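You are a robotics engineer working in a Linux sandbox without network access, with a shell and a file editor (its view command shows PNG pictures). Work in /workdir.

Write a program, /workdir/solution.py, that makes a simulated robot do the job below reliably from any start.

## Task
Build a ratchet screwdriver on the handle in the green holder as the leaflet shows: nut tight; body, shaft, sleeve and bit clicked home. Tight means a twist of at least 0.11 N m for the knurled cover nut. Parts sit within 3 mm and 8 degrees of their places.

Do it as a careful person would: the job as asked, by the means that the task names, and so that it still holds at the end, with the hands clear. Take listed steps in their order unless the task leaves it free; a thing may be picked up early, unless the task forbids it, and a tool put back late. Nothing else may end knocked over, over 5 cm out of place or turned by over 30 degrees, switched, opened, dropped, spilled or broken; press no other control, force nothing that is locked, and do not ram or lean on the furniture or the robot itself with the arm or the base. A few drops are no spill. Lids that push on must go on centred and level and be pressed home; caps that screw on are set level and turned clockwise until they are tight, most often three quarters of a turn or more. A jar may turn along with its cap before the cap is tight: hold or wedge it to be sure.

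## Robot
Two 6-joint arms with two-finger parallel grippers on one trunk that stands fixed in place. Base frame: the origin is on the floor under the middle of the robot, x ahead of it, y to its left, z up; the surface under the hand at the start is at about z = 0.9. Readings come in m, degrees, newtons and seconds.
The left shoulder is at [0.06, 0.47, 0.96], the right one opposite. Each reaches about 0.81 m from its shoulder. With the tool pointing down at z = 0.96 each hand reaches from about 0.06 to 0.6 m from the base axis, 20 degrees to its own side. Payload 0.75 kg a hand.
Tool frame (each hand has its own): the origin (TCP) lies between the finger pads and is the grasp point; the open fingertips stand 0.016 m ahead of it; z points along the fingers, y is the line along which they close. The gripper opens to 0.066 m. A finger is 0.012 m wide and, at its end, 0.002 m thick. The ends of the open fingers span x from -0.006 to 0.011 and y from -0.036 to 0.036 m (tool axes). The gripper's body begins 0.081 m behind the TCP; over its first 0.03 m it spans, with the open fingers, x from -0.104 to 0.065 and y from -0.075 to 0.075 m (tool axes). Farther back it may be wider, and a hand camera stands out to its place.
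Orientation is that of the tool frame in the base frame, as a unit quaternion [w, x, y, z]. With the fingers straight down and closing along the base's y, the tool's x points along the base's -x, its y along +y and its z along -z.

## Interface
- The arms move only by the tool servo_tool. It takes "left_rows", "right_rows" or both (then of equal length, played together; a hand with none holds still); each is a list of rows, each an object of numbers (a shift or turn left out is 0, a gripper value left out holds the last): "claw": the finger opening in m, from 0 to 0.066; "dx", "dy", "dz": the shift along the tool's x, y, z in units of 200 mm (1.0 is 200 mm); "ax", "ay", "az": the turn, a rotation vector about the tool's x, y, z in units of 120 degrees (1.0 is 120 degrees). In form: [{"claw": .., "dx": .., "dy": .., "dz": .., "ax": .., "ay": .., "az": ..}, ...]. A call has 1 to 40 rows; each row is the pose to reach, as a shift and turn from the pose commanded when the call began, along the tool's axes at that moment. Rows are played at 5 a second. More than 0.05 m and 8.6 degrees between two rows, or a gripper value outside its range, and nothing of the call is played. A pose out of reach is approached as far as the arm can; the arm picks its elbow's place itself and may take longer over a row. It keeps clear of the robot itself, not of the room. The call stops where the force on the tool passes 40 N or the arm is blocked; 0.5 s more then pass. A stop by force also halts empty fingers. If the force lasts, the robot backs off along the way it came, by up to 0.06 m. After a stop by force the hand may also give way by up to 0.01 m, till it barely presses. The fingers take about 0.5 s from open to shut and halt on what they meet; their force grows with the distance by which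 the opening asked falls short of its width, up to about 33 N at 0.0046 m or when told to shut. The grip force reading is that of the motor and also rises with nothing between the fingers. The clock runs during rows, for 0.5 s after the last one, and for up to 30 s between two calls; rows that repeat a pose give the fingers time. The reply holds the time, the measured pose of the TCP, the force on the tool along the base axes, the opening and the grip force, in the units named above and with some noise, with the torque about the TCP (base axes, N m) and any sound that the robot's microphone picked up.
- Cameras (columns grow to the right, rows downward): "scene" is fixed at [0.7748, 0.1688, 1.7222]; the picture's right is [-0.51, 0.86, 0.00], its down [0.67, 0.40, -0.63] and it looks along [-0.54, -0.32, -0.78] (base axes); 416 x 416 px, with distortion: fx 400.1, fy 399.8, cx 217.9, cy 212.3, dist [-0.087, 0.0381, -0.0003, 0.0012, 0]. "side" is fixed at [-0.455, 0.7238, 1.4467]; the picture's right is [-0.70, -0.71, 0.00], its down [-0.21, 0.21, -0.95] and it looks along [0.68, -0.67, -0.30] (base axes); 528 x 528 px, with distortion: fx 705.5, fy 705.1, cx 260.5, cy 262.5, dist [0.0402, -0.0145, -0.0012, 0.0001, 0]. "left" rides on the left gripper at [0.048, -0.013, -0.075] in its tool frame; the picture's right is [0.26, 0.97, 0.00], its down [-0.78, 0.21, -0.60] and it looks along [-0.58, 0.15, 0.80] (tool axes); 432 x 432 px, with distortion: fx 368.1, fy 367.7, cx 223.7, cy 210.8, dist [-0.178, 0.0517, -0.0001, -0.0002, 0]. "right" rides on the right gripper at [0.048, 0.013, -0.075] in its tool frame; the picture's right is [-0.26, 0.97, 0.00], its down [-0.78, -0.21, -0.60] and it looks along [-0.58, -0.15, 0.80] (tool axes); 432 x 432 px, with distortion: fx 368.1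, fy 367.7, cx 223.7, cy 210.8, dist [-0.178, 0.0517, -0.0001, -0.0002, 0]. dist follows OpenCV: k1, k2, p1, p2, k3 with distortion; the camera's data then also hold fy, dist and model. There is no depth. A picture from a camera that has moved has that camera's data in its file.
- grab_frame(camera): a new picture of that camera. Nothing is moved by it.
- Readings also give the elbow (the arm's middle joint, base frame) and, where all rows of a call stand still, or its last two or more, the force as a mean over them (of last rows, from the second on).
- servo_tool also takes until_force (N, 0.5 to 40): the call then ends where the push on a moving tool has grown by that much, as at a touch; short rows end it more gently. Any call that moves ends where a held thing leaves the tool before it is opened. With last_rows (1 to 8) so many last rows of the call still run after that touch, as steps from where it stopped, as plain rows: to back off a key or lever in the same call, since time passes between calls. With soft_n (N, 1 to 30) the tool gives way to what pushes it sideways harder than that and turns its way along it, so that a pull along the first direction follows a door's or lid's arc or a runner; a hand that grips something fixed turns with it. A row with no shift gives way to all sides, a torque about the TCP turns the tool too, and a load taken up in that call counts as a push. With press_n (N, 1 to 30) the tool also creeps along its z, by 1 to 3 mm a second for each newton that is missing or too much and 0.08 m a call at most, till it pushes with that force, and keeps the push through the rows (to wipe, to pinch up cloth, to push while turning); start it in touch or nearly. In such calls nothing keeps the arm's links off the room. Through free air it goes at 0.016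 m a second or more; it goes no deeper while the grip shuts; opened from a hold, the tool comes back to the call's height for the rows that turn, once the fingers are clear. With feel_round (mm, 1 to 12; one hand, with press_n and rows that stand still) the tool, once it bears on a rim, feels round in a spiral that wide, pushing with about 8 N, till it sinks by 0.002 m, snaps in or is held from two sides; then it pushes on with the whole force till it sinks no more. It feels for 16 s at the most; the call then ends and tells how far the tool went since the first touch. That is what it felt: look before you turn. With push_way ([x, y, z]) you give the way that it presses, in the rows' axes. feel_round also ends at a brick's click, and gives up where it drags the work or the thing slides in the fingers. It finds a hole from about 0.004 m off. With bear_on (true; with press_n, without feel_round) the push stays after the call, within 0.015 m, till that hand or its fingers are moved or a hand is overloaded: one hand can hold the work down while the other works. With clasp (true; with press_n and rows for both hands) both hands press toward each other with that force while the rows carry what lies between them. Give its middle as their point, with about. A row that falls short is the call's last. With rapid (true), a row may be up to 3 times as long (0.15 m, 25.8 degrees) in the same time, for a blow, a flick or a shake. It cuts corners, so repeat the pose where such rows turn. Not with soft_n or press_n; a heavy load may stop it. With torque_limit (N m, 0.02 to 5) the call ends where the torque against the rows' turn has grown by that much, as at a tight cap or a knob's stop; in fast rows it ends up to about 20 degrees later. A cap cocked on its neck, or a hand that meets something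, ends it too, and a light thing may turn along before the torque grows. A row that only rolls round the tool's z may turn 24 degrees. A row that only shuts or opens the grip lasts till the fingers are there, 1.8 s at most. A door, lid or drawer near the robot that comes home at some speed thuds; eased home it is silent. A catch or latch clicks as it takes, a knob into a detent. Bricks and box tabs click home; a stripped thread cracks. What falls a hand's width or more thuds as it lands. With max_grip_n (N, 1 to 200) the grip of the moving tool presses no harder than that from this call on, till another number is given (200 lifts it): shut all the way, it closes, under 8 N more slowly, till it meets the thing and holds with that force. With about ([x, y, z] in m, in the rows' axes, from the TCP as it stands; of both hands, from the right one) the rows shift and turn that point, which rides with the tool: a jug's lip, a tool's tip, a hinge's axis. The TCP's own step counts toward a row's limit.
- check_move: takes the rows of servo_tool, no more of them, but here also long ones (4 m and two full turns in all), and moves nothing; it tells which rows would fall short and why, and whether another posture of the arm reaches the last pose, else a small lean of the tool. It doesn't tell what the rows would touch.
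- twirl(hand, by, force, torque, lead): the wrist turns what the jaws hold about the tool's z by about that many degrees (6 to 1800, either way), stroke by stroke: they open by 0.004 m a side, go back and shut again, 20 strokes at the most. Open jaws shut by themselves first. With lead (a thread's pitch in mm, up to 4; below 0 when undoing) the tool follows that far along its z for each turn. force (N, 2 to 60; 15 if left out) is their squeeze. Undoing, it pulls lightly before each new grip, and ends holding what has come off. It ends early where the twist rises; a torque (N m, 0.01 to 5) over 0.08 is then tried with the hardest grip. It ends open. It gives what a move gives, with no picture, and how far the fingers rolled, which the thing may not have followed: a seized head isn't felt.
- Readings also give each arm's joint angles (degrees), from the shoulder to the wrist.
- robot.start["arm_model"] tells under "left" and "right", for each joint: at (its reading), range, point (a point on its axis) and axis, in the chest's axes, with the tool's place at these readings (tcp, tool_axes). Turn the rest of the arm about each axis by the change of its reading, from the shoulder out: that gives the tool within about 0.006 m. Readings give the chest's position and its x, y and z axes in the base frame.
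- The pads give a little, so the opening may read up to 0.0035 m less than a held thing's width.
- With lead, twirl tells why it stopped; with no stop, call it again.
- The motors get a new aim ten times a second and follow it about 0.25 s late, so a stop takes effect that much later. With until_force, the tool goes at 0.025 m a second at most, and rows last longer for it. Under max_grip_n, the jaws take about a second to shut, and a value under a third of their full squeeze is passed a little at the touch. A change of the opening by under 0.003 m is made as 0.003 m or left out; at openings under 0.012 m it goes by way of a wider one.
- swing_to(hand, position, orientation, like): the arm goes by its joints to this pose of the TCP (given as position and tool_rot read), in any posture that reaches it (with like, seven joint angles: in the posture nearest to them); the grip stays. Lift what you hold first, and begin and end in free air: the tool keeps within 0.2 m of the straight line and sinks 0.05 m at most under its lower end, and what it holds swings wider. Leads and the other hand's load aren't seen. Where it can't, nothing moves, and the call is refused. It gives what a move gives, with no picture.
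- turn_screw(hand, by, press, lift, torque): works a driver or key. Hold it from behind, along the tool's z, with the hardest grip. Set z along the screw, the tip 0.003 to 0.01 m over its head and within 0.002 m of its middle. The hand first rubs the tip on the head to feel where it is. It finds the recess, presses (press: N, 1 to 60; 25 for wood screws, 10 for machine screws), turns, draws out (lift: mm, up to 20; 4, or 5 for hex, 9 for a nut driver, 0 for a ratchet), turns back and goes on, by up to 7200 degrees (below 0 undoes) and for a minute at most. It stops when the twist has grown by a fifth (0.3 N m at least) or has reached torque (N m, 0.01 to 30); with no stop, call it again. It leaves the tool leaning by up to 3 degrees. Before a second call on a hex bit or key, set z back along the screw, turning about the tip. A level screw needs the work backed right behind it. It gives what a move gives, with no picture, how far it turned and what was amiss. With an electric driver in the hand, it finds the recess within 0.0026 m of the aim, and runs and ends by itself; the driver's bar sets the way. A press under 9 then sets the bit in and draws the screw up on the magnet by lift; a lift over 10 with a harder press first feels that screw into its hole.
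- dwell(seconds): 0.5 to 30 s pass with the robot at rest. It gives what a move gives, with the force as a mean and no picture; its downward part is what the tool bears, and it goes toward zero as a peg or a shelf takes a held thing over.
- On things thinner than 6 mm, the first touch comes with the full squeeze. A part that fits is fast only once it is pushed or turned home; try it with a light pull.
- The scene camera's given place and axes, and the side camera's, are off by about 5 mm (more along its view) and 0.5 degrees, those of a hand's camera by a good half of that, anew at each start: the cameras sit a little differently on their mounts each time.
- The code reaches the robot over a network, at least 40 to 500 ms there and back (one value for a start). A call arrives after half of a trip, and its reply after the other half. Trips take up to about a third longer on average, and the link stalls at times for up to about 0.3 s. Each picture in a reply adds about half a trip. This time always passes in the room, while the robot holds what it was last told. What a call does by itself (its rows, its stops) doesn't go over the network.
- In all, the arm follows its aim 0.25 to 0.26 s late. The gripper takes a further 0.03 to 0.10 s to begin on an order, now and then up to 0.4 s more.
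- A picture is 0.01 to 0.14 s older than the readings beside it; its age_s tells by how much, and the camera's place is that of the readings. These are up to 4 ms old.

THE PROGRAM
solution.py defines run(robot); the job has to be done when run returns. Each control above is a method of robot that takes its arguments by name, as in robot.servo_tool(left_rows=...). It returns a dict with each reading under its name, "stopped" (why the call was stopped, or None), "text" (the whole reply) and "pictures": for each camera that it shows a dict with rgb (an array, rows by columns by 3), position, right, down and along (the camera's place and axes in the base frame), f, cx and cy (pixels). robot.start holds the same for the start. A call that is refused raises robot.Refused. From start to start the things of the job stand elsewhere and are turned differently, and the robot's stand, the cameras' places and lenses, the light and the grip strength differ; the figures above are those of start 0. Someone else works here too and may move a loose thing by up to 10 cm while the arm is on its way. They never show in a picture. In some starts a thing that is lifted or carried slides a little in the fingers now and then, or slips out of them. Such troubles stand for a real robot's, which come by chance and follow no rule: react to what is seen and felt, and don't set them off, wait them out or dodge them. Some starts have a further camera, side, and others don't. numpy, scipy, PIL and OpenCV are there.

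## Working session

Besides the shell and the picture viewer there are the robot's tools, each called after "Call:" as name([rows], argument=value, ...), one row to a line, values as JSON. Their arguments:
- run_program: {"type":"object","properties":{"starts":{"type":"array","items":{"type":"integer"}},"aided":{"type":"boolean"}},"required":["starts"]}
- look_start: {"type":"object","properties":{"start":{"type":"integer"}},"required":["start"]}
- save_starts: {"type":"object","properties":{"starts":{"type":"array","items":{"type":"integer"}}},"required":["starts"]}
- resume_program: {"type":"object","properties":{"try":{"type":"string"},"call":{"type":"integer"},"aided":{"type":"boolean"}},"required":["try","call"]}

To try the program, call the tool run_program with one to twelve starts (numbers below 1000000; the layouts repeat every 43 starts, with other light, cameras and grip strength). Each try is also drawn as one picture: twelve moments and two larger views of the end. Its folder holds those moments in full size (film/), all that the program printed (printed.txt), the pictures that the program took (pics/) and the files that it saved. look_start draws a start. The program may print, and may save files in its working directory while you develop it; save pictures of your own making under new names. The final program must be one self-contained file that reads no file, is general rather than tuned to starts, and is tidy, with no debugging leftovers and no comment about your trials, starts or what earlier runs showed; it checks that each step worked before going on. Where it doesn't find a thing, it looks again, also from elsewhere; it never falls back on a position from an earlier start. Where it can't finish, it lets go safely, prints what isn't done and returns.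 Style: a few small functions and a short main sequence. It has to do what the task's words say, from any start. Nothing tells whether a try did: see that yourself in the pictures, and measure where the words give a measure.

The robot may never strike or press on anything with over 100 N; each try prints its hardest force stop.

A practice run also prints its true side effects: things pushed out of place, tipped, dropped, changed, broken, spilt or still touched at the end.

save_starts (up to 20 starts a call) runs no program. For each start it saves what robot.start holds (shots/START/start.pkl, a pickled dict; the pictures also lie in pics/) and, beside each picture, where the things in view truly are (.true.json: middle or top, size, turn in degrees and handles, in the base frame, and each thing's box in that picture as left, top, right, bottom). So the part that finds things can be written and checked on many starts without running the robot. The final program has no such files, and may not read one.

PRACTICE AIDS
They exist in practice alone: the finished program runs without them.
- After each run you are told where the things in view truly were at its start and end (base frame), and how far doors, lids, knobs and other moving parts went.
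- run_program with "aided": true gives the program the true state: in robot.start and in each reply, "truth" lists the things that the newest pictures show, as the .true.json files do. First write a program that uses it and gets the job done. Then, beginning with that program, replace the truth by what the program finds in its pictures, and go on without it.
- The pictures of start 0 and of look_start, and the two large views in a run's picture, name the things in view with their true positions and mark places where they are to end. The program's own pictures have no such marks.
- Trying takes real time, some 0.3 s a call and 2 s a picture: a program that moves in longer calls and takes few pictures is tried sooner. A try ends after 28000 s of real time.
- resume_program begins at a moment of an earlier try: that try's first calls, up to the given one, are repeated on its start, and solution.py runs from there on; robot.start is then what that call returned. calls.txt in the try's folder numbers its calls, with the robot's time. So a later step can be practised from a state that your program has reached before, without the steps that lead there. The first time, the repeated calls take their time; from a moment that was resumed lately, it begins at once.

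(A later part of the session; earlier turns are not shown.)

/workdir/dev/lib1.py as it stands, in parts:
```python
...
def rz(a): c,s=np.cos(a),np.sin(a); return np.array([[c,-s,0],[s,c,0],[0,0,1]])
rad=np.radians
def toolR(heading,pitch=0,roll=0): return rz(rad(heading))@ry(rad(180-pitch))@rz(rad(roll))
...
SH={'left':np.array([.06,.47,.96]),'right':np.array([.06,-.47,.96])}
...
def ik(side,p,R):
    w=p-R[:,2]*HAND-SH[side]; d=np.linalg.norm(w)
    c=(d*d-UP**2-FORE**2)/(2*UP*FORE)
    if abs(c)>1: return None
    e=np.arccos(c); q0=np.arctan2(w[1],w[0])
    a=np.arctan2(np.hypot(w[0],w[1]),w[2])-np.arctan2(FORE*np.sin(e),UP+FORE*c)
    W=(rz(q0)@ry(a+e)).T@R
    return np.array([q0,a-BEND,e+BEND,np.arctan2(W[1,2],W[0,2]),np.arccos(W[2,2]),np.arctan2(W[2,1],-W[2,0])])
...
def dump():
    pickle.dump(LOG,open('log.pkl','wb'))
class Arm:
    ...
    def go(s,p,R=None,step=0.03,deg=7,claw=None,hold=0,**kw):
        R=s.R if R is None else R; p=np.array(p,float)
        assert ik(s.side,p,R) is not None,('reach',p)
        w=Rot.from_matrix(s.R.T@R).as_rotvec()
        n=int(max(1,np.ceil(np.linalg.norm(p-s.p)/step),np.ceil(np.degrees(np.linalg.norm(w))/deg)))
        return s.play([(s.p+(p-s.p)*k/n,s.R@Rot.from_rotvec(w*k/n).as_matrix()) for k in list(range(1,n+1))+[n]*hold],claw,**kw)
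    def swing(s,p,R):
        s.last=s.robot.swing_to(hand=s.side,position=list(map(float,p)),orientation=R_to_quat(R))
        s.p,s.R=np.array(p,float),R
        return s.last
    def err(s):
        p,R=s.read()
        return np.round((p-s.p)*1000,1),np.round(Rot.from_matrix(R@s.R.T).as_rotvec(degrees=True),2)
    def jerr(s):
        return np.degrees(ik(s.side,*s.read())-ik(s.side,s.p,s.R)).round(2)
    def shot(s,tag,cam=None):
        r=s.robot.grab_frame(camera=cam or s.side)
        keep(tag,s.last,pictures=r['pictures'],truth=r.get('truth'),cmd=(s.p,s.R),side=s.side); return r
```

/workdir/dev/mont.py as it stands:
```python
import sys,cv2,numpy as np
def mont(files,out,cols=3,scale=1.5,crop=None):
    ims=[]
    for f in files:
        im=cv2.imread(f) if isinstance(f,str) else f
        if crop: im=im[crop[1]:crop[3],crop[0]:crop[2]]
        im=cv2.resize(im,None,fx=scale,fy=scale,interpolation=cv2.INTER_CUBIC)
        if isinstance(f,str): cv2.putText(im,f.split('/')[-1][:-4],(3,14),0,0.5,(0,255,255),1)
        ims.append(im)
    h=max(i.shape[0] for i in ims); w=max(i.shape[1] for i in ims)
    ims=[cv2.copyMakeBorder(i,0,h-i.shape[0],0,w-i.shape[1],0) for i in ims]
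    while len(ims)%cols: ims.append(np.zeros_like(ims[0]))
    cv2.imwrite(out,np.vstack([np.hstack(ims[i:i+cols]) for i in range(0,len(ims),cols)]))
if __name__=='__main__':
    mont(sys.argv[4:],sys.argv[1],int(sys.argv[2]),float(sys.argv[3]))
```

```bash
cd /workdir; head -135 runs/004_start3/printed.txt | cut -c1-900
```

```text
[6.03442111e+01 2.64862519e+01 3.04960203e+01 1.83291544e-02
 1.23685723e+02 6.03542882e+01] [-4.91070452e+01  1.99614894e+00  6.66509521e+01  5.57789325e-02
  1.11762793e+02 -4.90865497e+01]
clock: 1.8
left_position: [0.288, 0.207, 1.1674]
left_tool_rot: [-0.002, 0.0, 1.0, 0.003]
left_wrist_force: [-1.3, 0.0, -1.1]
left_torque: [-0.09, -0.03, 0.0]
left_gripper_width: 0.066
left_grip_force: 0.0
left_joint angles: [49.1, 2.1, 0.0, 66.6, -0.1, 111.8, 49.1]
left_elbow: [0.1062, 0.417, 1.2582]
right_position: [0.3745, -0.1672, 1.054]
right_tool_rot: [0.102, -0.371, 0.922, 0.041]
right_wrist_force: [5.0, 5.6, 2.6]
right_torque: [-0.15, 0.08, -0.01]
right_gripper_width: 0.066
right_grip_force: 0.0
right_joint angles: [44.0, 6.5, 0.0, 84.0, -0.1, 77.0, 0.1]
right_elbow: [0.1271, -0.4049, 1.2511]
chest position: [-0.0001, -0.0002, 0.9599]
chest axes: [[1.0, 0.0, 0.0], [0.0, 1.0, 0.0], [0.0, 0.0, 1.0]]
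(array([  1.5,   2.8, -16. ]), array([-1.65,  1.71,  0.05])) [ 0.14  2.14 -0.09 -0.02  0.32  0.09]
dwell 0.5 (array([  1.3,   2.5, -16.2]), array([-1.65,  1.71,  0.05])) [ 0.13  2.07  0.04 -0.02  0.26  0.08]
dwell 1 (array([  1.3,   2.3, -16.2]), array([-1.65,  1.71,  0.05])) [ 0.11  2.05  0.07 -0.02  0.25  0.06]
dwell 2 (array([  1.1,   2. , -16.1]), array([-1.61,  1.61,  0.05])) [ 0.12  1.91  0.25 -0.06  0.11  0.07]
dwell 5 (array([  1. ,   1.7, -15.6]), array([-1.5 ,  1.65,  0.06])) [ 0.04  1.82  0.27  0.06  0.13 -0.02]
{'stopped': None, 'text': 'right hand would fall short: row 2 (row 2: joint 5 at its end (1 is at the shoulder); short by 0.189 m and 0.0 degrees; no clear posture reaches the last pose from here)', 'right hand would fall short': 'row 2 (row 2: joint 5 at its end (1 is at the shoulder); short by 0.189 m and 0.0 degrees; no clear posture reaches the last pose from here)', 'pictures': {}}
{'stopped': None, 'text': 'taken', 'taken': ''}
0 0.25 [ 0.01  1.78  0.29  0.07  0.16 -0.05] [2.7, 2.5, -1.0] [-0.03, -0.02, -0.02]
0 0.5 [ 0.36  1.79  0.27 -0.11  0.21  0.21] [1.9, 1.6, -2.3] [0.08, -0.05, 0.01]
0 0.75 [0.58 1.81 0.2  0.04 0.32 0.01] [1.5, 1.9, -0.8] [0.08, 0.02, 0.01]
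0 1.0 [ 0.91  1.7   0.43 -0.03 -0.17  0.09] [3.8, 3.8, 1.0] [-0.05, 0.08, -0.01]
0 1.25 [ 1.05  1.76  0.31  0.01  0.01 -0.03] [2.7, 3.7, 0.5] [0.02, -0.01, -0.03]
0 1.5 [ 1.47  1.75  0.36 -0.08 -0.13  0.03] [2.8, 2.8, 0.4] [0.05, -0.02, 0.03]
0 1.25 [ 1.47  1.72  0.37 -0.08 -0.12  0.03] [2.9, 3.5, 1.0] [0.08, -0.03, 0.0]
0 1.0 [ 1.23  1.62  0.43  0.05 -0.12  0.04] [1.6, 2.2, -0.9] [0.08, -0.03, 0.01]
0 0.75 [ 1.08  1.69  0.29 -0.06 -0.01  0.16] [0.6, 2.4, -1.7] [0.08, -0.04, 0.02]
0 0.5 [ 0.71  1.65  0.32  0.   -0.    0.04] [1.9, 1.2, -1.5] [0.09, -0.03, 0.01]
0 0.25 [ 0.54  1.67  0.32  0.03 -0.02 -0.03] [4.8, 5.0, 2.7] [-0.06, 0.08, 0.02]
0 0.0 [ 0.11  1.71  0.22 -0.13  0.12 -0.08] [1.9, 0.7, -1.3] [0.08, -0.1, -0.03]
0 -0.25 [-0.01  1.6   0.36 -0.06 -0.05 -0.05] [3.5, 4.2, 2.0] [-0.02, 0.13, 0.0]
0 -0.5 [-0.23  1.54  0.45 -0.15 -0.04  0.1 ] [3.9, 3.7, 0.2] [-0.01, 0.07, -0.02]
0 -0.75 [-0.47  1.56  0.41 -0.11 -0.02 -0.04] [2.2, 2.8, 0.7] [-0.03, 0.07, 0.01]
0 -1.0 [-0.7   1.57  0.36 -0.09  0.02 -0.02] [2.9, 2.3, 0.8] [0.0, 0.0, 0.0]
0 -1.25 [-1.    1.5   0.44 -0.1  -0.11  0.05] [1.5, 2.5, 0.7] [0.0, 0.03, 0.0]
0 -1.5 [-1.22  1.46  0.45 -0.07 -0.07 -0.03] [2.5, 3.1, 0.9] [-0.01, 0.05, 0.02]
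0 -1.25 [-1.24  1.53  0.33 -0.04  0.08  0.06] [3.0, 2.5, 0.8] [-0.01, 0.07, 0.02]
0 -1.0 [-1.15  1.5   0.38  0.07  0.03  0.03] [2.9, 0.9, -0.3] [0.0, 0.05, -0.01]
0 -0.75 [-0.85  1.52  0.35  0.02  0.04  0.08] [2.2, 2.7, 1.2] [-0.05, -0.02, -0.02]
0 -0.5 [-0.72  1.5   0.42  0.01 -0.02  0.06] [3.5, 1.7, 0.3] [0.0, 0.09, 0.03]
0 -0.25 [-0.37  1.4   0.52  0.04 -0.16  0.05] [2.5, 1.8, 1.2] [-0.04, 0.0, -0.02]
0 0.0 [-0.08  1.34  0.57  0.   -0.16  0.08] [2.2, 1.8, 0.9] [-0.03, 0.05, -0.02]
1 0.25 [-0.04  1.4   0.45 -0.07  0.05  0.13] [-1.1, -0.8, -2.8] [0.15, -0.09, 0.0]
1 0.5 [-0.05  1.42  0.41 -0.07  0.07  0.12] [1.0, 2.0, 0.3] [-0.01, 0.08, -0.02]
1 0.75 [-0.07  1.44  0.37 -0.03  0.21  0.14] [-1.4, -2.7, -2.7] [0.1, -0.11, 0.01]
1 1.0 [-0.04  1.37  0.45 -0.07  0.08  0.13] [-2.0, -2.4, -0.2] [-0.04, 0.09, -0.02]
1 1.25 [-0.04  1.56  0.4  -0.04  0.06  0.17] [-3.1, -4.1, -1.7] [0.13, -0.12, 0.0]
1 1.5 [-0.05  1.65  0.33  0.01  0.15  0.16] [-2.0, -1.6, 0.8] [-0.08, 0.12, -0.01]
1 1.25 [-0.04  1.66  0.33  0.01  0.13  0.17] [-3.5, -4.6, -2.5] [0.12, -0.09, 0.0]
1 1.0 [-0.03  1.67  0.29  0.01  0.16  0.18] [-1.7, -1.2, -1.4] [0.07, -0.07, 0.03]
1 0.75 [-0.03  1.67  0.29  0.01  0.16  0.18] [0.7, 0.9, 0.5] [-0.1, 0.16, 0.0]
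1 0.5 [-0.02  1.69  0.26  0.    0.18  0.19] [0.2, 0.4, -0.9] [0.04, -0.05, 0.0]
1 0.25 [ 0.03  1.7   0.28 -0.05  0.04  0.24] [2.8, 3.5, 2.0] [-0.1, 0.12, 0.0]
1 0.0 [ 0.05  1.62  0.38 -0.09 -0.1   0.22] [-0.1, 2.2, -0.9] [0.09, -0.07, 0.0]
1 -0.25 [ 0.09  1.69  0.23 -0.17  0.15  0.32] [-0.3, 0.2, -2.4] [0.14, -0.13, -0.02]
1 -0.5 [ 0.09  1.63  0.26 -0.17  0.17  0.32] [4.0, 4.2, 0.9] [-0.04, 0.08, 0.02]
1 -0.75 [ 0.05  1.53  0.3  -0.15  0.22  0.12] [2.2, 1.6, -1.8] [0.15, -0.14, -0.03]
1 -1.0 [ 0.05  1.19  0.24 -0.17  0.27  0.12] [2.6, 3.4, 0.3] [-0.08, 0.05, 0.02]
1 -1.25 [ 0.03  0.81  0.29 -0.09  0.18  0.2 ] [3.9, 3.9, 1.8] [-0.09, 0.15, -0.01]
1 -1.5 [ 0.04  0.8   0.18 -0.1   0.31  0.21] [2.7, 2.8, -1.1] [0.01, -0.03, 0.02]
1 -1.25 [ 0.06  0.73  0.24 -0.14  0.21  0.24] [4.3, 3.3, 0.8] [-0.05, 0.06, -0.01]
1 -1.0 [ 0.09  0.74  0.22 -0.19  0.11  0.22] [3.4, 3.2, 0.8] [0.05, 0.01, -0.01]
1 -0.75 [ 0.07  0.72  0.22 -0.19  0.13  0.21] [3.5, 2.9, 0.9] [-0.06, 0.07, -0.01]
1 -0.5 [ 0.1   0.65  0.32 -0.24 -0.02  0.24] [0.8, 1.3, -0.4] [0.06, -0.03, -0.02]
1 -0.25 [ 0.09  0.64  0.34 -0.23 -0.02  0.23] [2.4, 1.5, 1.7] [-0.11, 0.16, 0.0]
1 0.0 [ 0.09  0.69  0.29 -0.23 -0.02  0.23] [-0.6, -1.3, -0.5] [0.06, -0.06, -0.01]
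2 0.33 [ 0.07  0.73  0.54 -0.16 -0.09  0.36] [3.0, 2.8, 2.7] [-0.1, 0.13, -0.01]
2 0.67 [ 0.07  0.7   0.65 -0.16 -0.17  0.36] [1.7, 2.5, 1.6] [0.11, -0.09, 0.01]
2 1.0 [ 0.03  0.74  1.12 -0.13 -0.06  0.2 ] [2.2, 2.2, 2.1] [0.0, 0.01, -0.02]
2 1.33 [ 0.04  0.78  1.29 -0.16 -0.01  0.26] [1.1, 1.4, 2.6] [0.03, -0.02, -0.02]
2 1.67 [ 0.06  0.75  1.65 -0.19 -0.08  0.29] [2.3, 1.8, 2.6] [0.02, -0.01, -0.03]
2 2.0 [ 0.06  0.73  2.21 -0.12 -0.15  0.28] [3.6, 2.9, 2.3] [-0.01, 0.03, 0.0]
2 1.67 [ 0.09  0.74  2.26 -0.19 -0.07  0.32] [-0.7, -1.2, -1.3] [0.13, -0.11, -0.01]
2 1.33 [ 0.09  0.74  2.24 -0.19 -0.05  0.32] [-2.3, -2.3, -3.6] [0.03, -0.02, -0.02]
2 1.0 [ 0.08  0.72  1.85 -0.21  0.    0.31] [-2.7, -1.7, -1.9] [-0.07, 0.09, -0.06]
2 0.67 [ 0.01  0.71  1.4  -0.11  0.06  0.23] [-3.1, -4.2, -2.8] [0.11, -0.1, 0.02]
2 0.33 [ 0.04  0.74  0.75 -0.12  0.31  0.11] [-3.1, -3.4, -2.8] [0.08, -0.06, -0.02]
2 0.0 [ 0.04  0.74  0.27 -0.15  0.43  0.11] [-1.7, -1.1, -0.8] [-0.06, 0.12, -0.02]
2 -0.33 [ 0.06  0.71 -0.1  -0.18  0.45  0.2 ] [-3.9, -2.9, -3.1] [0.08, -0.06, 0.03]
2 -0.67 [ 0.05  0.73 -0.36 -0.16  0.44  0.18] [-3.2, -3.8, -4.1] [0.07, -0.02, 0.02]
2 -1.0 [ 0.01  0.72 -0.44 -0.09  0.38  0.14] [-2.1, -2.7, -2.9] [0.05, -0.01, 0.0]
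2 -1.33 [ 0.04  0.79 -0.59 -0.13  0.36  0.17] [-3.6, -3.3, -1.8] [-0.13, 0.14, -0.04]
2 -1.67 [-0.01  0.81 -1.14 -0.07  0.37  0.07] [-2.6, -2.0, -2.8] [-0.01, 0.05, 0.05]
2 -2.0 [ 0.06  0.78 -1.24 -0.18  0.28  0.15] [-2.3, -2.6, -2.9] [-0.16, 0.15, 0.01]
2 -1.67 [ 0.02  0.77 -1.25 -0.11  0.16  0.11] [-1.1, -1.7, -2.2] [-0.03, 0.07, -0.01]
2 -1.33 [ 0.03  0.78 -1.23 -0.15  0.02  0.12] [1.1, 0.5, 1.2] [0.0, 0.02, -0.01]
2 -1.0 [ 0.01  0.75 -1.12 -0.1   0.04  0.1 ] [0.3, 1.5, 0.4] [0.11, -0.11, -0.01]
2 -0.67 [-0.01  0.66 -0.52 -0.07 -0.1   0.07] [0.8, 1.4, 1.9] [0.04, 0.0, 0.01]
2 -0.33 [ 0.04  0.8  -0.49 -0.18  0.14  0.18] [2.4, 2.8, 2.5] [0.01, 0.02, -0.01]
2 0.0 [ 0.05  0.75  0.07 -0.16 -0.01  0.18] [2.9, 1.8, 2.7] [-0.06, 0.06, 0.01]
3 0.83 [ 0.03  0.73  0.3   0.65 -0.04  0.22] [2.1, 2.4, 2.6] [-0.14, 0.1, -0.05]
3 1.67 [ 0.02  0.73  0.29  1.39 -0.08  0.13] [-0.6, 1.4, -0.2] [-0.03, -0.04, 0.01]
3 2.5 [ 0.05  0.77  0.25  2.16 -0.02  0.18] [-1.5, -0.3, -0.3] [0.06, -0.15, -0.01]
3 3.33 [-0.01  0.71  0.34  3.   -0.15  0.13] [-1.4, -0.7, -1.2] [0.06, -0.15, -0.03]
3 4.17 [ 0.02  0.75  0.29  3.77 -0.09  0.18] [-1.5, -1.0, -0.9] [0.03, -0.15, -0.03]
3 5.0 [ 0.07  0.78  0.24  4.38 -0.07  0.16] [-0.6, -1.4, -1.4] [0.01, -0.12, -0.01]
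3 4.17 [ 0.08  0.79  0.24  4.36 -0.07  0.32] [-0.4, 0.4, 0.2] [0.05, 0.01, -0.02]
3 3.33 [ 0.02  0.77  0.28  3.56 -0.    0.1 ] [-2.1, -1.4, -1.5] [0.15, -0.12, -0.02]
3 2.5 [ 0.01  0.72  0.33  2.67 -0.01  0.19] [-1.4, -1.8, -1.1] [0.12, -0.1, 0.0]
3 1.67 [-0.03  0.76  0.21  1.85  0.15  0.14] [-0.6, -1.7, -1.0] [0.17, -0.12, -0.03]
3 0.83 [0.01 0.8  0.16 0.74 0.24 0.2 ] [-1.1, -0.6, -1.2] [0.18, -0.1, 0.01]
3 0.0 [-0.05  0.76  0.23  0.39  0.22  0.17] [-1.1, -1.6, -2.1] [0.15, -0.08, -0.02]
3 -0.83 [ 0.01  0.77  0.2  -0.72  0.32  0.25] [-2.0, -3.0, -2.9] [0.1, -0.1, -0.02]
3 -1.67 [-0.01  0.81  0.15 -1.51  0.16  0.07] [0.8, 1.5, 1.1] [-0.1, 0.16, 0.0]
3 -2.5 [-0.01  0.85  0.09 -2.46  0.31  0.16] [-0.3, -0.2, 0.6] [0.04, 0.0, 0.03]
3 -3.33 [-0.    0.8   0.19 -2.98  0.21  0.19] [-0.2, 0.4, -0.3] [0.04, 0.05, 0.0]
3 -4.17 [-0.09  0.83  0.12 -3.94  0.27  0.09] [0.4, 0.0, 1.4] [0.04, 0.03, 0.01]
3 -5.0 [-0.04  0.83  0.17 -4.93  0.24  0.11] [-0.4, -0.5, -0.5] [0.17, -0.07, 0.01]
3 -4.17 [-0.    0.84  0.14 -4.68  0.28  0.12] [0.1, -0.4, -0.2] [0.0, -0.06, 0.04]
3 -3.33 [-0.    0.83  0.18 -3.86  0.17  0.18] [-2.3, -2.3, -1.9] [0.03, -0.11, 0.0]
3 -2.5 [-0.    0.8   0.21 -2.98  0.19  0.19] [0.7, 0.0, 0.5] [-0.01, -0.07, 0.0]
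3 -1.67 [-0.01  0.79  0.21 -1.98  0.19  0.12] [-2.5, -3.2, -1.5] [0.01, -0.09, 0.03]
3 -0.83 [ 0.05  0.84  0.16 -1.23  0.24  0.19] [-0.5, -0.3, 0.1] [0.01, -0.08, 0.0]
3 0.0 [ 0.05  0.85  0.17 -0.51  0.19  0.27] [0.1, 0.1, 0.9] [-0.01, -0.06, -0.02]
4 0.83 [ 0.01  0.8   0.31 -0.04  0.28  0.17] [1.9, 2.5, 2.0] [0.11, -0.15, -0.03]
4 1.67 [ 0.03  0.83  0.29 -0.07  1.15  0.24] [1.1, 0.4, 0.6] [0.16, -0.12, -0.01]
4 2.5 [0.   0.81 0.38 0.02 1.92 0.25] [1.4, 2.5, 1.6] [0.13, -0.1, 0.05]
4 3.33 [-0.02  0.85  0.41 -0.03  2.61  0.12] [1.5, 1.7, 1.5] [0.16, -0.13, 0.0]
4 4.17 [ 0.01  0.86  0.4  -0.01  3.61  0.19] [0.0, 0.9, -0.1] [0.13, -0.14, -0.03]
4 5.0 [-0.05  0.76  0.5   0.1   4.79  0.17] [-2.6, -2.2, -2.8] [0.11, -0.08, -0.01]
4 4.17 [ 0.    0.88  0.33 -0.01  4.26  0.19] [1.7, 1.8, 0.2] [-0.08, 0.13, -0.01]
4 3.33 [ 0.02  0.81  0.47 -0.01  3.58  0.2 ] [-0.4, -0.2, -0.3] [-0.13, 0.09, 0.0]
4 2.5 [ 0.01  0.81  0.45 -0.03  2.62  0.15] [0.5, -0.2, 1.2] [-0.12, 0.16, -0.02]
4 1.67 [-0.01  0.85  0.35 -0.02  1.79  0.2 ] [0.9, 1.5, 2.0] [-0.05, 0.17, -0.03]
```

```bash
cd /workdir; ls runs/004_start3/pics/*right.png | head -30;  python3 dev/mont.py v/m.png 3 1.4 $(ls runs/004_start3/pics/*right.png | sed -n '2,7p')
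```

```text
runs/004_start3/pics/000_right.png
runs/004_start3/pics/009_right.png
runs/004_start3/pics/017_right.png
runs/004_start3/pics/024_right.png
runs/004_start3/pics/032_right.png
runs/004_start3/pics/040_right.png
runs/004_start3/pics/048_right.png
runs/004_start3/pics/056_right.png
runs/004_start3/pics/064_right.png
runs/004_start3/pics/072_right.png
runs/004_start3/pics/079_right.png
runs/004_start3/pics/087_right.png
runs/004_start3/pics/095_right.png
runs/004_start3/pics/103_right.png
runs/004_start3/pics/111_right.png
runs/004_start3/pics/119_right.png
runs/004_start3/pics/127_right.png
runs/004_start3/pics/134_right.png
runs/004_start3/pics/142_right.png
runs/004_start3/pics/150_right.png
runs/004_start3/pics/158_right.png
runs/004_start3/pics/166_right.png
runs/004_start3/pics/174_right.png
runs/004_start3/pics/181_right.png
runs/004_start3/pics/189_right.png
runs/004_start3/pics/197_right.png
```

View /workdir/v/m.png

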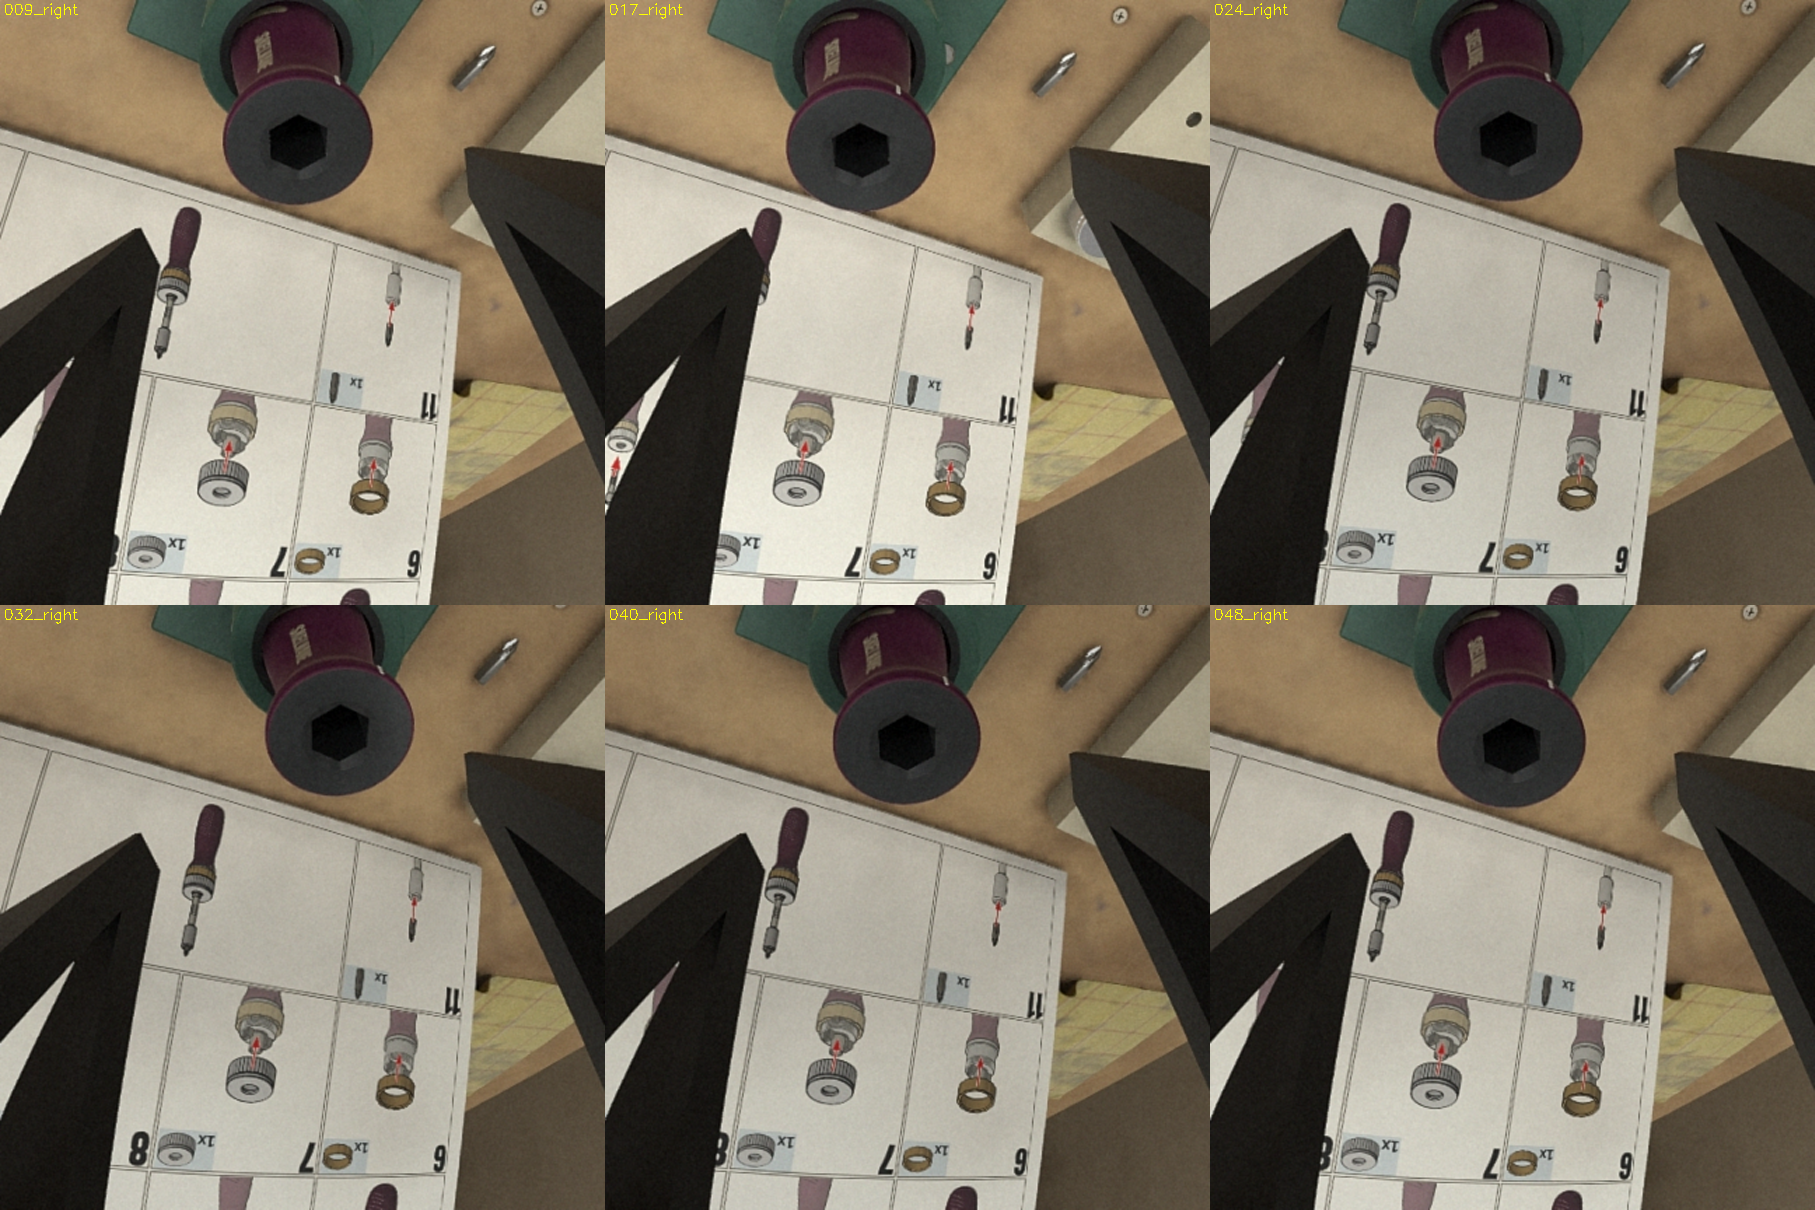

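```bash
cd /workdir; cat > dev/crop.py <<'E'
import sys,cv2,numpy as np
sys.path.insert(0,'/workdir/dev')
from mont import mont
def crop(f,cx,cy,h,size=450,gam=0.7):
    im=cv2.imread(f) if isinstance(f,str) else f
    im=cv2.copyMakeBorder(im,200,200,200,200,0)[200+cy-h:200+cy+h,200+cx-h:200+cx+h]
    im=(255*(im/255.)**gam).astype(np.uint8)
    return cv2.resize(im,(size,size),interpolation=cv2.INTER_CUBIC)
E
python3 - <<'E'
import sys; sys.path.insert(0,'dev')
from crop import *
d='runs/003_start3/pics/'
ims=[crop(d+'038_left.png',222,122,65),crop(d+'038_left.png',98,192,35,gam=.5),crop(d+'038_left.png',40,30,30,gam=.4),crop(d+'043_left.png',372,35,65),
crop(d+'056_left.png',210,143,70),crop(d+'065_left.png',193,150,28,gam=.4),crop(d+'065_left.png',310,88,28,gam=.4),crop(d+'070_left.png',190,147,28,gam=.4),
crop(d+'070_left.png',99,198,28,gam=.4),crop(d+'061_left.png',92,218,45),crop(d+'061_left.png',310,295,75),crop(d+'070_left.png',303,85,35)]
mont(ims,'v/m.png',4,1)
E
```

```text
(no output)
```

View /workdir/v/m.png

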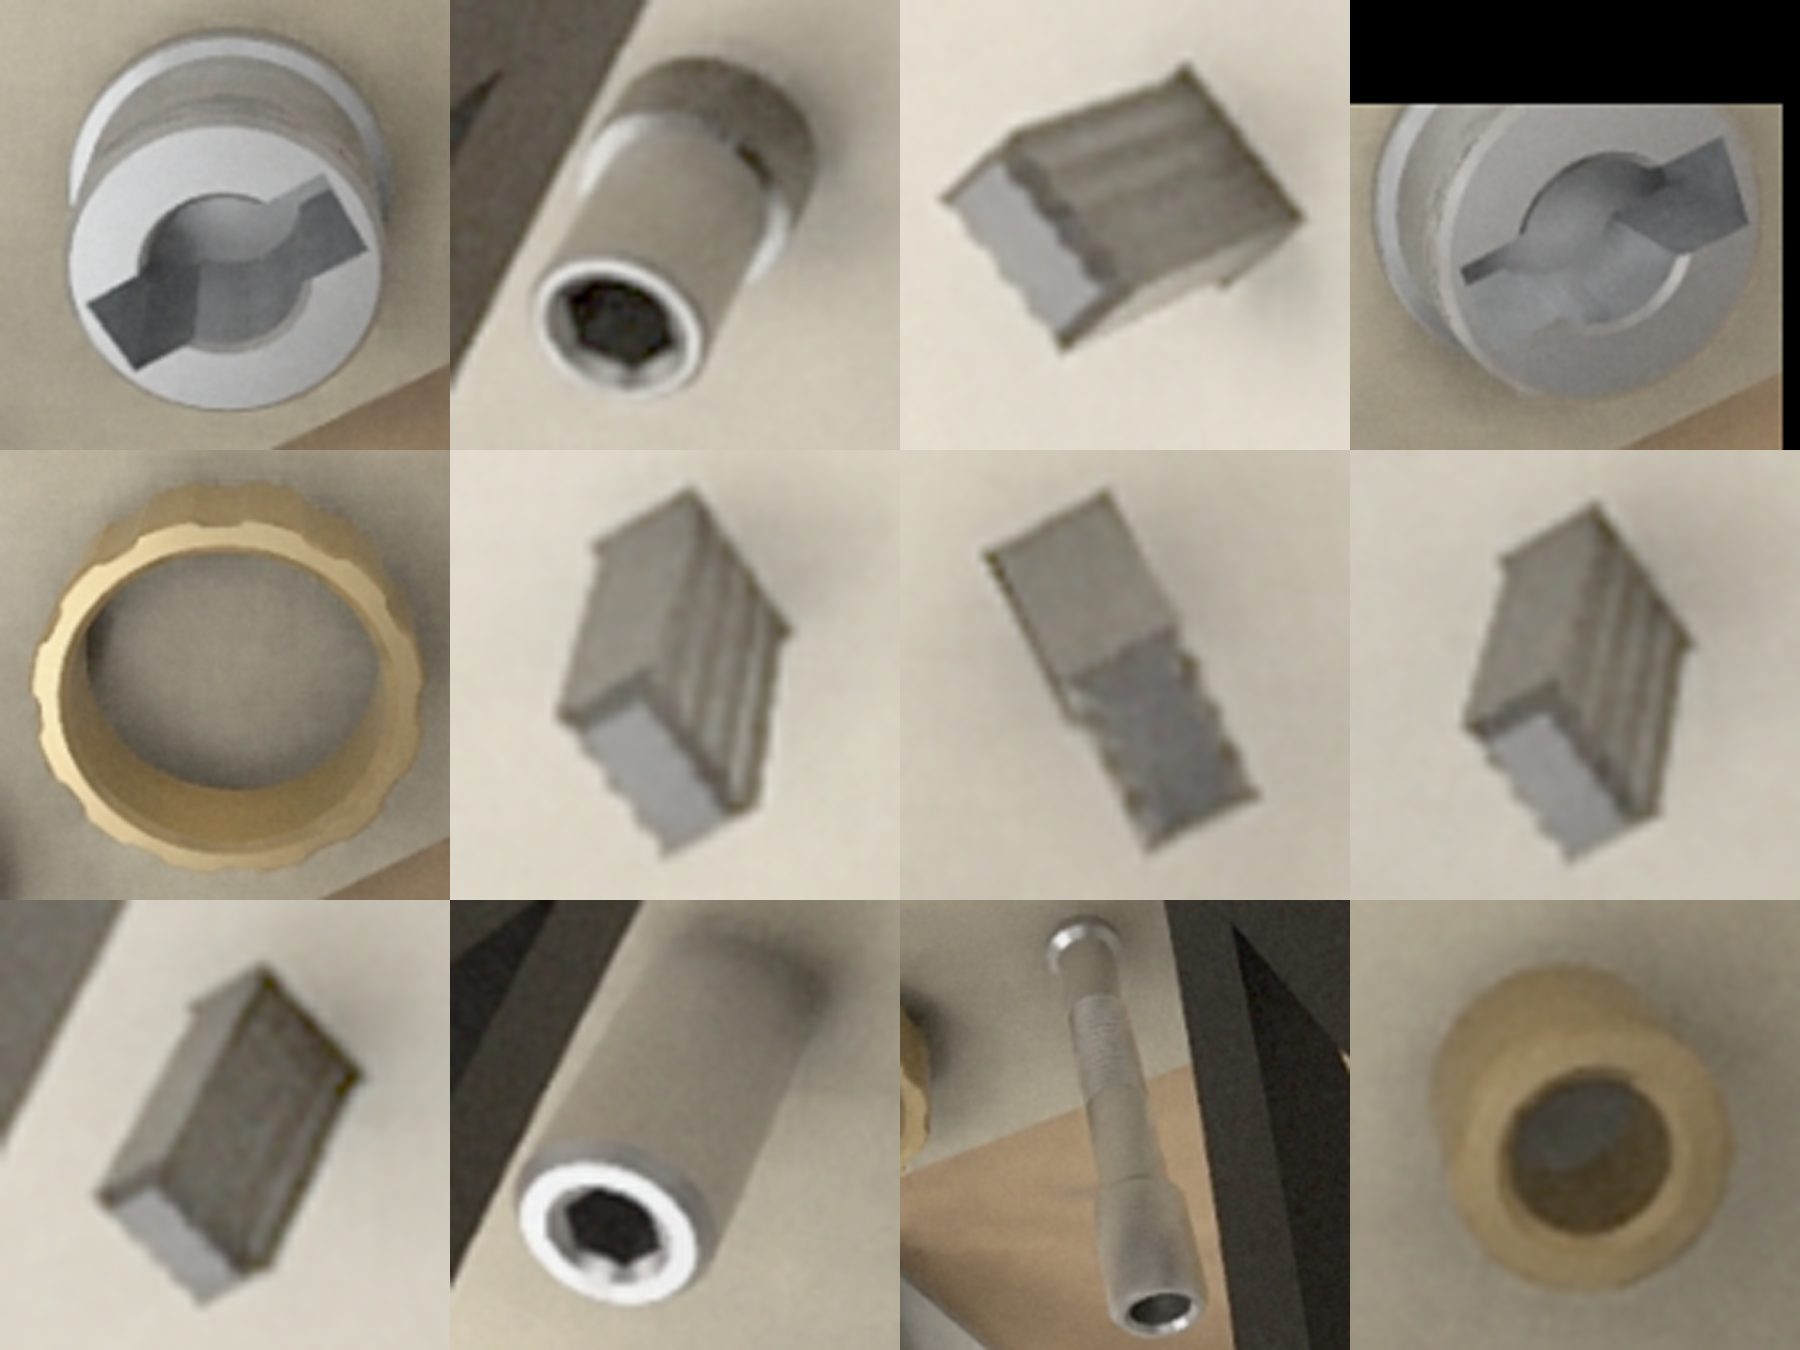

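```bash
cd /workdir/dev && cat > e3.py <<'E'
def run(robot):
    L,A=Arm(robot,'left'),Arm(robot,'right')
    T={t['name']:t for t in robot.start['truth']}
    B=np.array(T['beige parts board']['centre']); yaw=T['beige parts board']['yaw']+90
    H=np.array(T['bare screwdriver handle']['centre'])
    def bp(u,v,z): return np.array([B[0],B[1],0.925+z])+rz(rad(yaw))@[v,u,0]
    def visit(a,p,R,tag,safe):
        if ik(a.side,p,R) is None: print('skip',tag); return
        up=p-R[:,2]*0.0; up[2]=max(up[2],safe)
        cur=a.p.copy(); cur[2]=max(cur[2],safe)
        while ik(a.side,cur,a.R) is None: cur[:2]+=(SH[a.side]-cur)[:2]*0.02
        while ik(a.side,up,R) is None: up[:2]+=(SH[a.side]-up)[:2]*0.02
        a.go(cur); a.swing(up,R); a.go(p,R); a.shot(tag)
        print(tag,a.err(),a.jerr(),a.last['stopped'])
    A.swing([0.3,-0.35,1.15],toolR(20))
    for w in (0.066,0.045,0.03,0.018,0.008,0.0):
        L.go(L.p,claw=w,hold=3); L.shot(('finger',w))
    L.go(L.p,claw=0.066,hold=2)
    for u,v,z,hd,pt in ((0,0,.15,0,0),(0,0,.15,-45,0),(0,0,.15,-90,10),(.1,.03,.06,0,0),(.1,.03,.05,-90,0),(.1,.03,.06,-45,30),(.04,.03,.055,0,15),(.04,.03,.055,-90,0),(.11,-.03,.045,0,0),(.065,-.03,.05,0,15),(.065,-.03,.05,-90,15),(.02,-.03,.05,0,0),(-.025,-.03,.04,-45,15),(-.025,-.03,.045,0,25),(-.01,.03,.095,-45,15),(-.01,.03,.095,0,35),(-.058,.03,.06,-45,20),(-.116,.03,.055,-50,30),(-.07,-.03,.065,-50,20),(-.115,-.03,.04,-50,20),(-.115,-.03,.04,-90,20),(.05,0,.09,-45,45),(-.05,0,.09,-45,45)):
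        visit(L,bp(u,v,z),toolR(hd,pt),('board',u,v,z,hd,pt),1.06)
    L.go(L.p+[-0.05,0.05,0.05]); L.swing([0.28,0.3,1.15],toolR(-30))
    for w in (0.066,0.045,0.03,0.018,0.008,0.0):
        A.go(A.p,claw=w,hold=3); A.shot(('finger',w))
    A.go(A.p,claw=0.066,hold=2)
    for dz,hd,pt in ((.14,40,0),(.14,40,25),(.08,0,0),(.08,90,0),(.08,40,20),(.08,40,35),(.05,40,0),(.05,0,20),(.05,40,20),(.05,90,20),(.05,40,35),(.035,40,20)):
        visit(A,np.array([H[0],H[1],1.015+dz]),toolR(hd,pt),('handle',dz,hd,pt),1.1)
    for u,v,z,hd,pt in ((-.09,0,.14,50,30),(-.115,-.03,.04,50,0),(-.115,-.03,.04,50,20),(-.115,-.03,.04,0,20),(-.115,-.03,.04,90,20),(-.116,.03,.055,50,15),(-.07,-.03,.065,50,20),(-.058,.03,.06,50,30)):
        visit(A,bp(u,v,z),toolR(hd,pt),('board',u,v,z,hd,pt),1.1)
    dump()
E
cat lib1.py e3.py > ../solution.py
```

```text
(no output)
```

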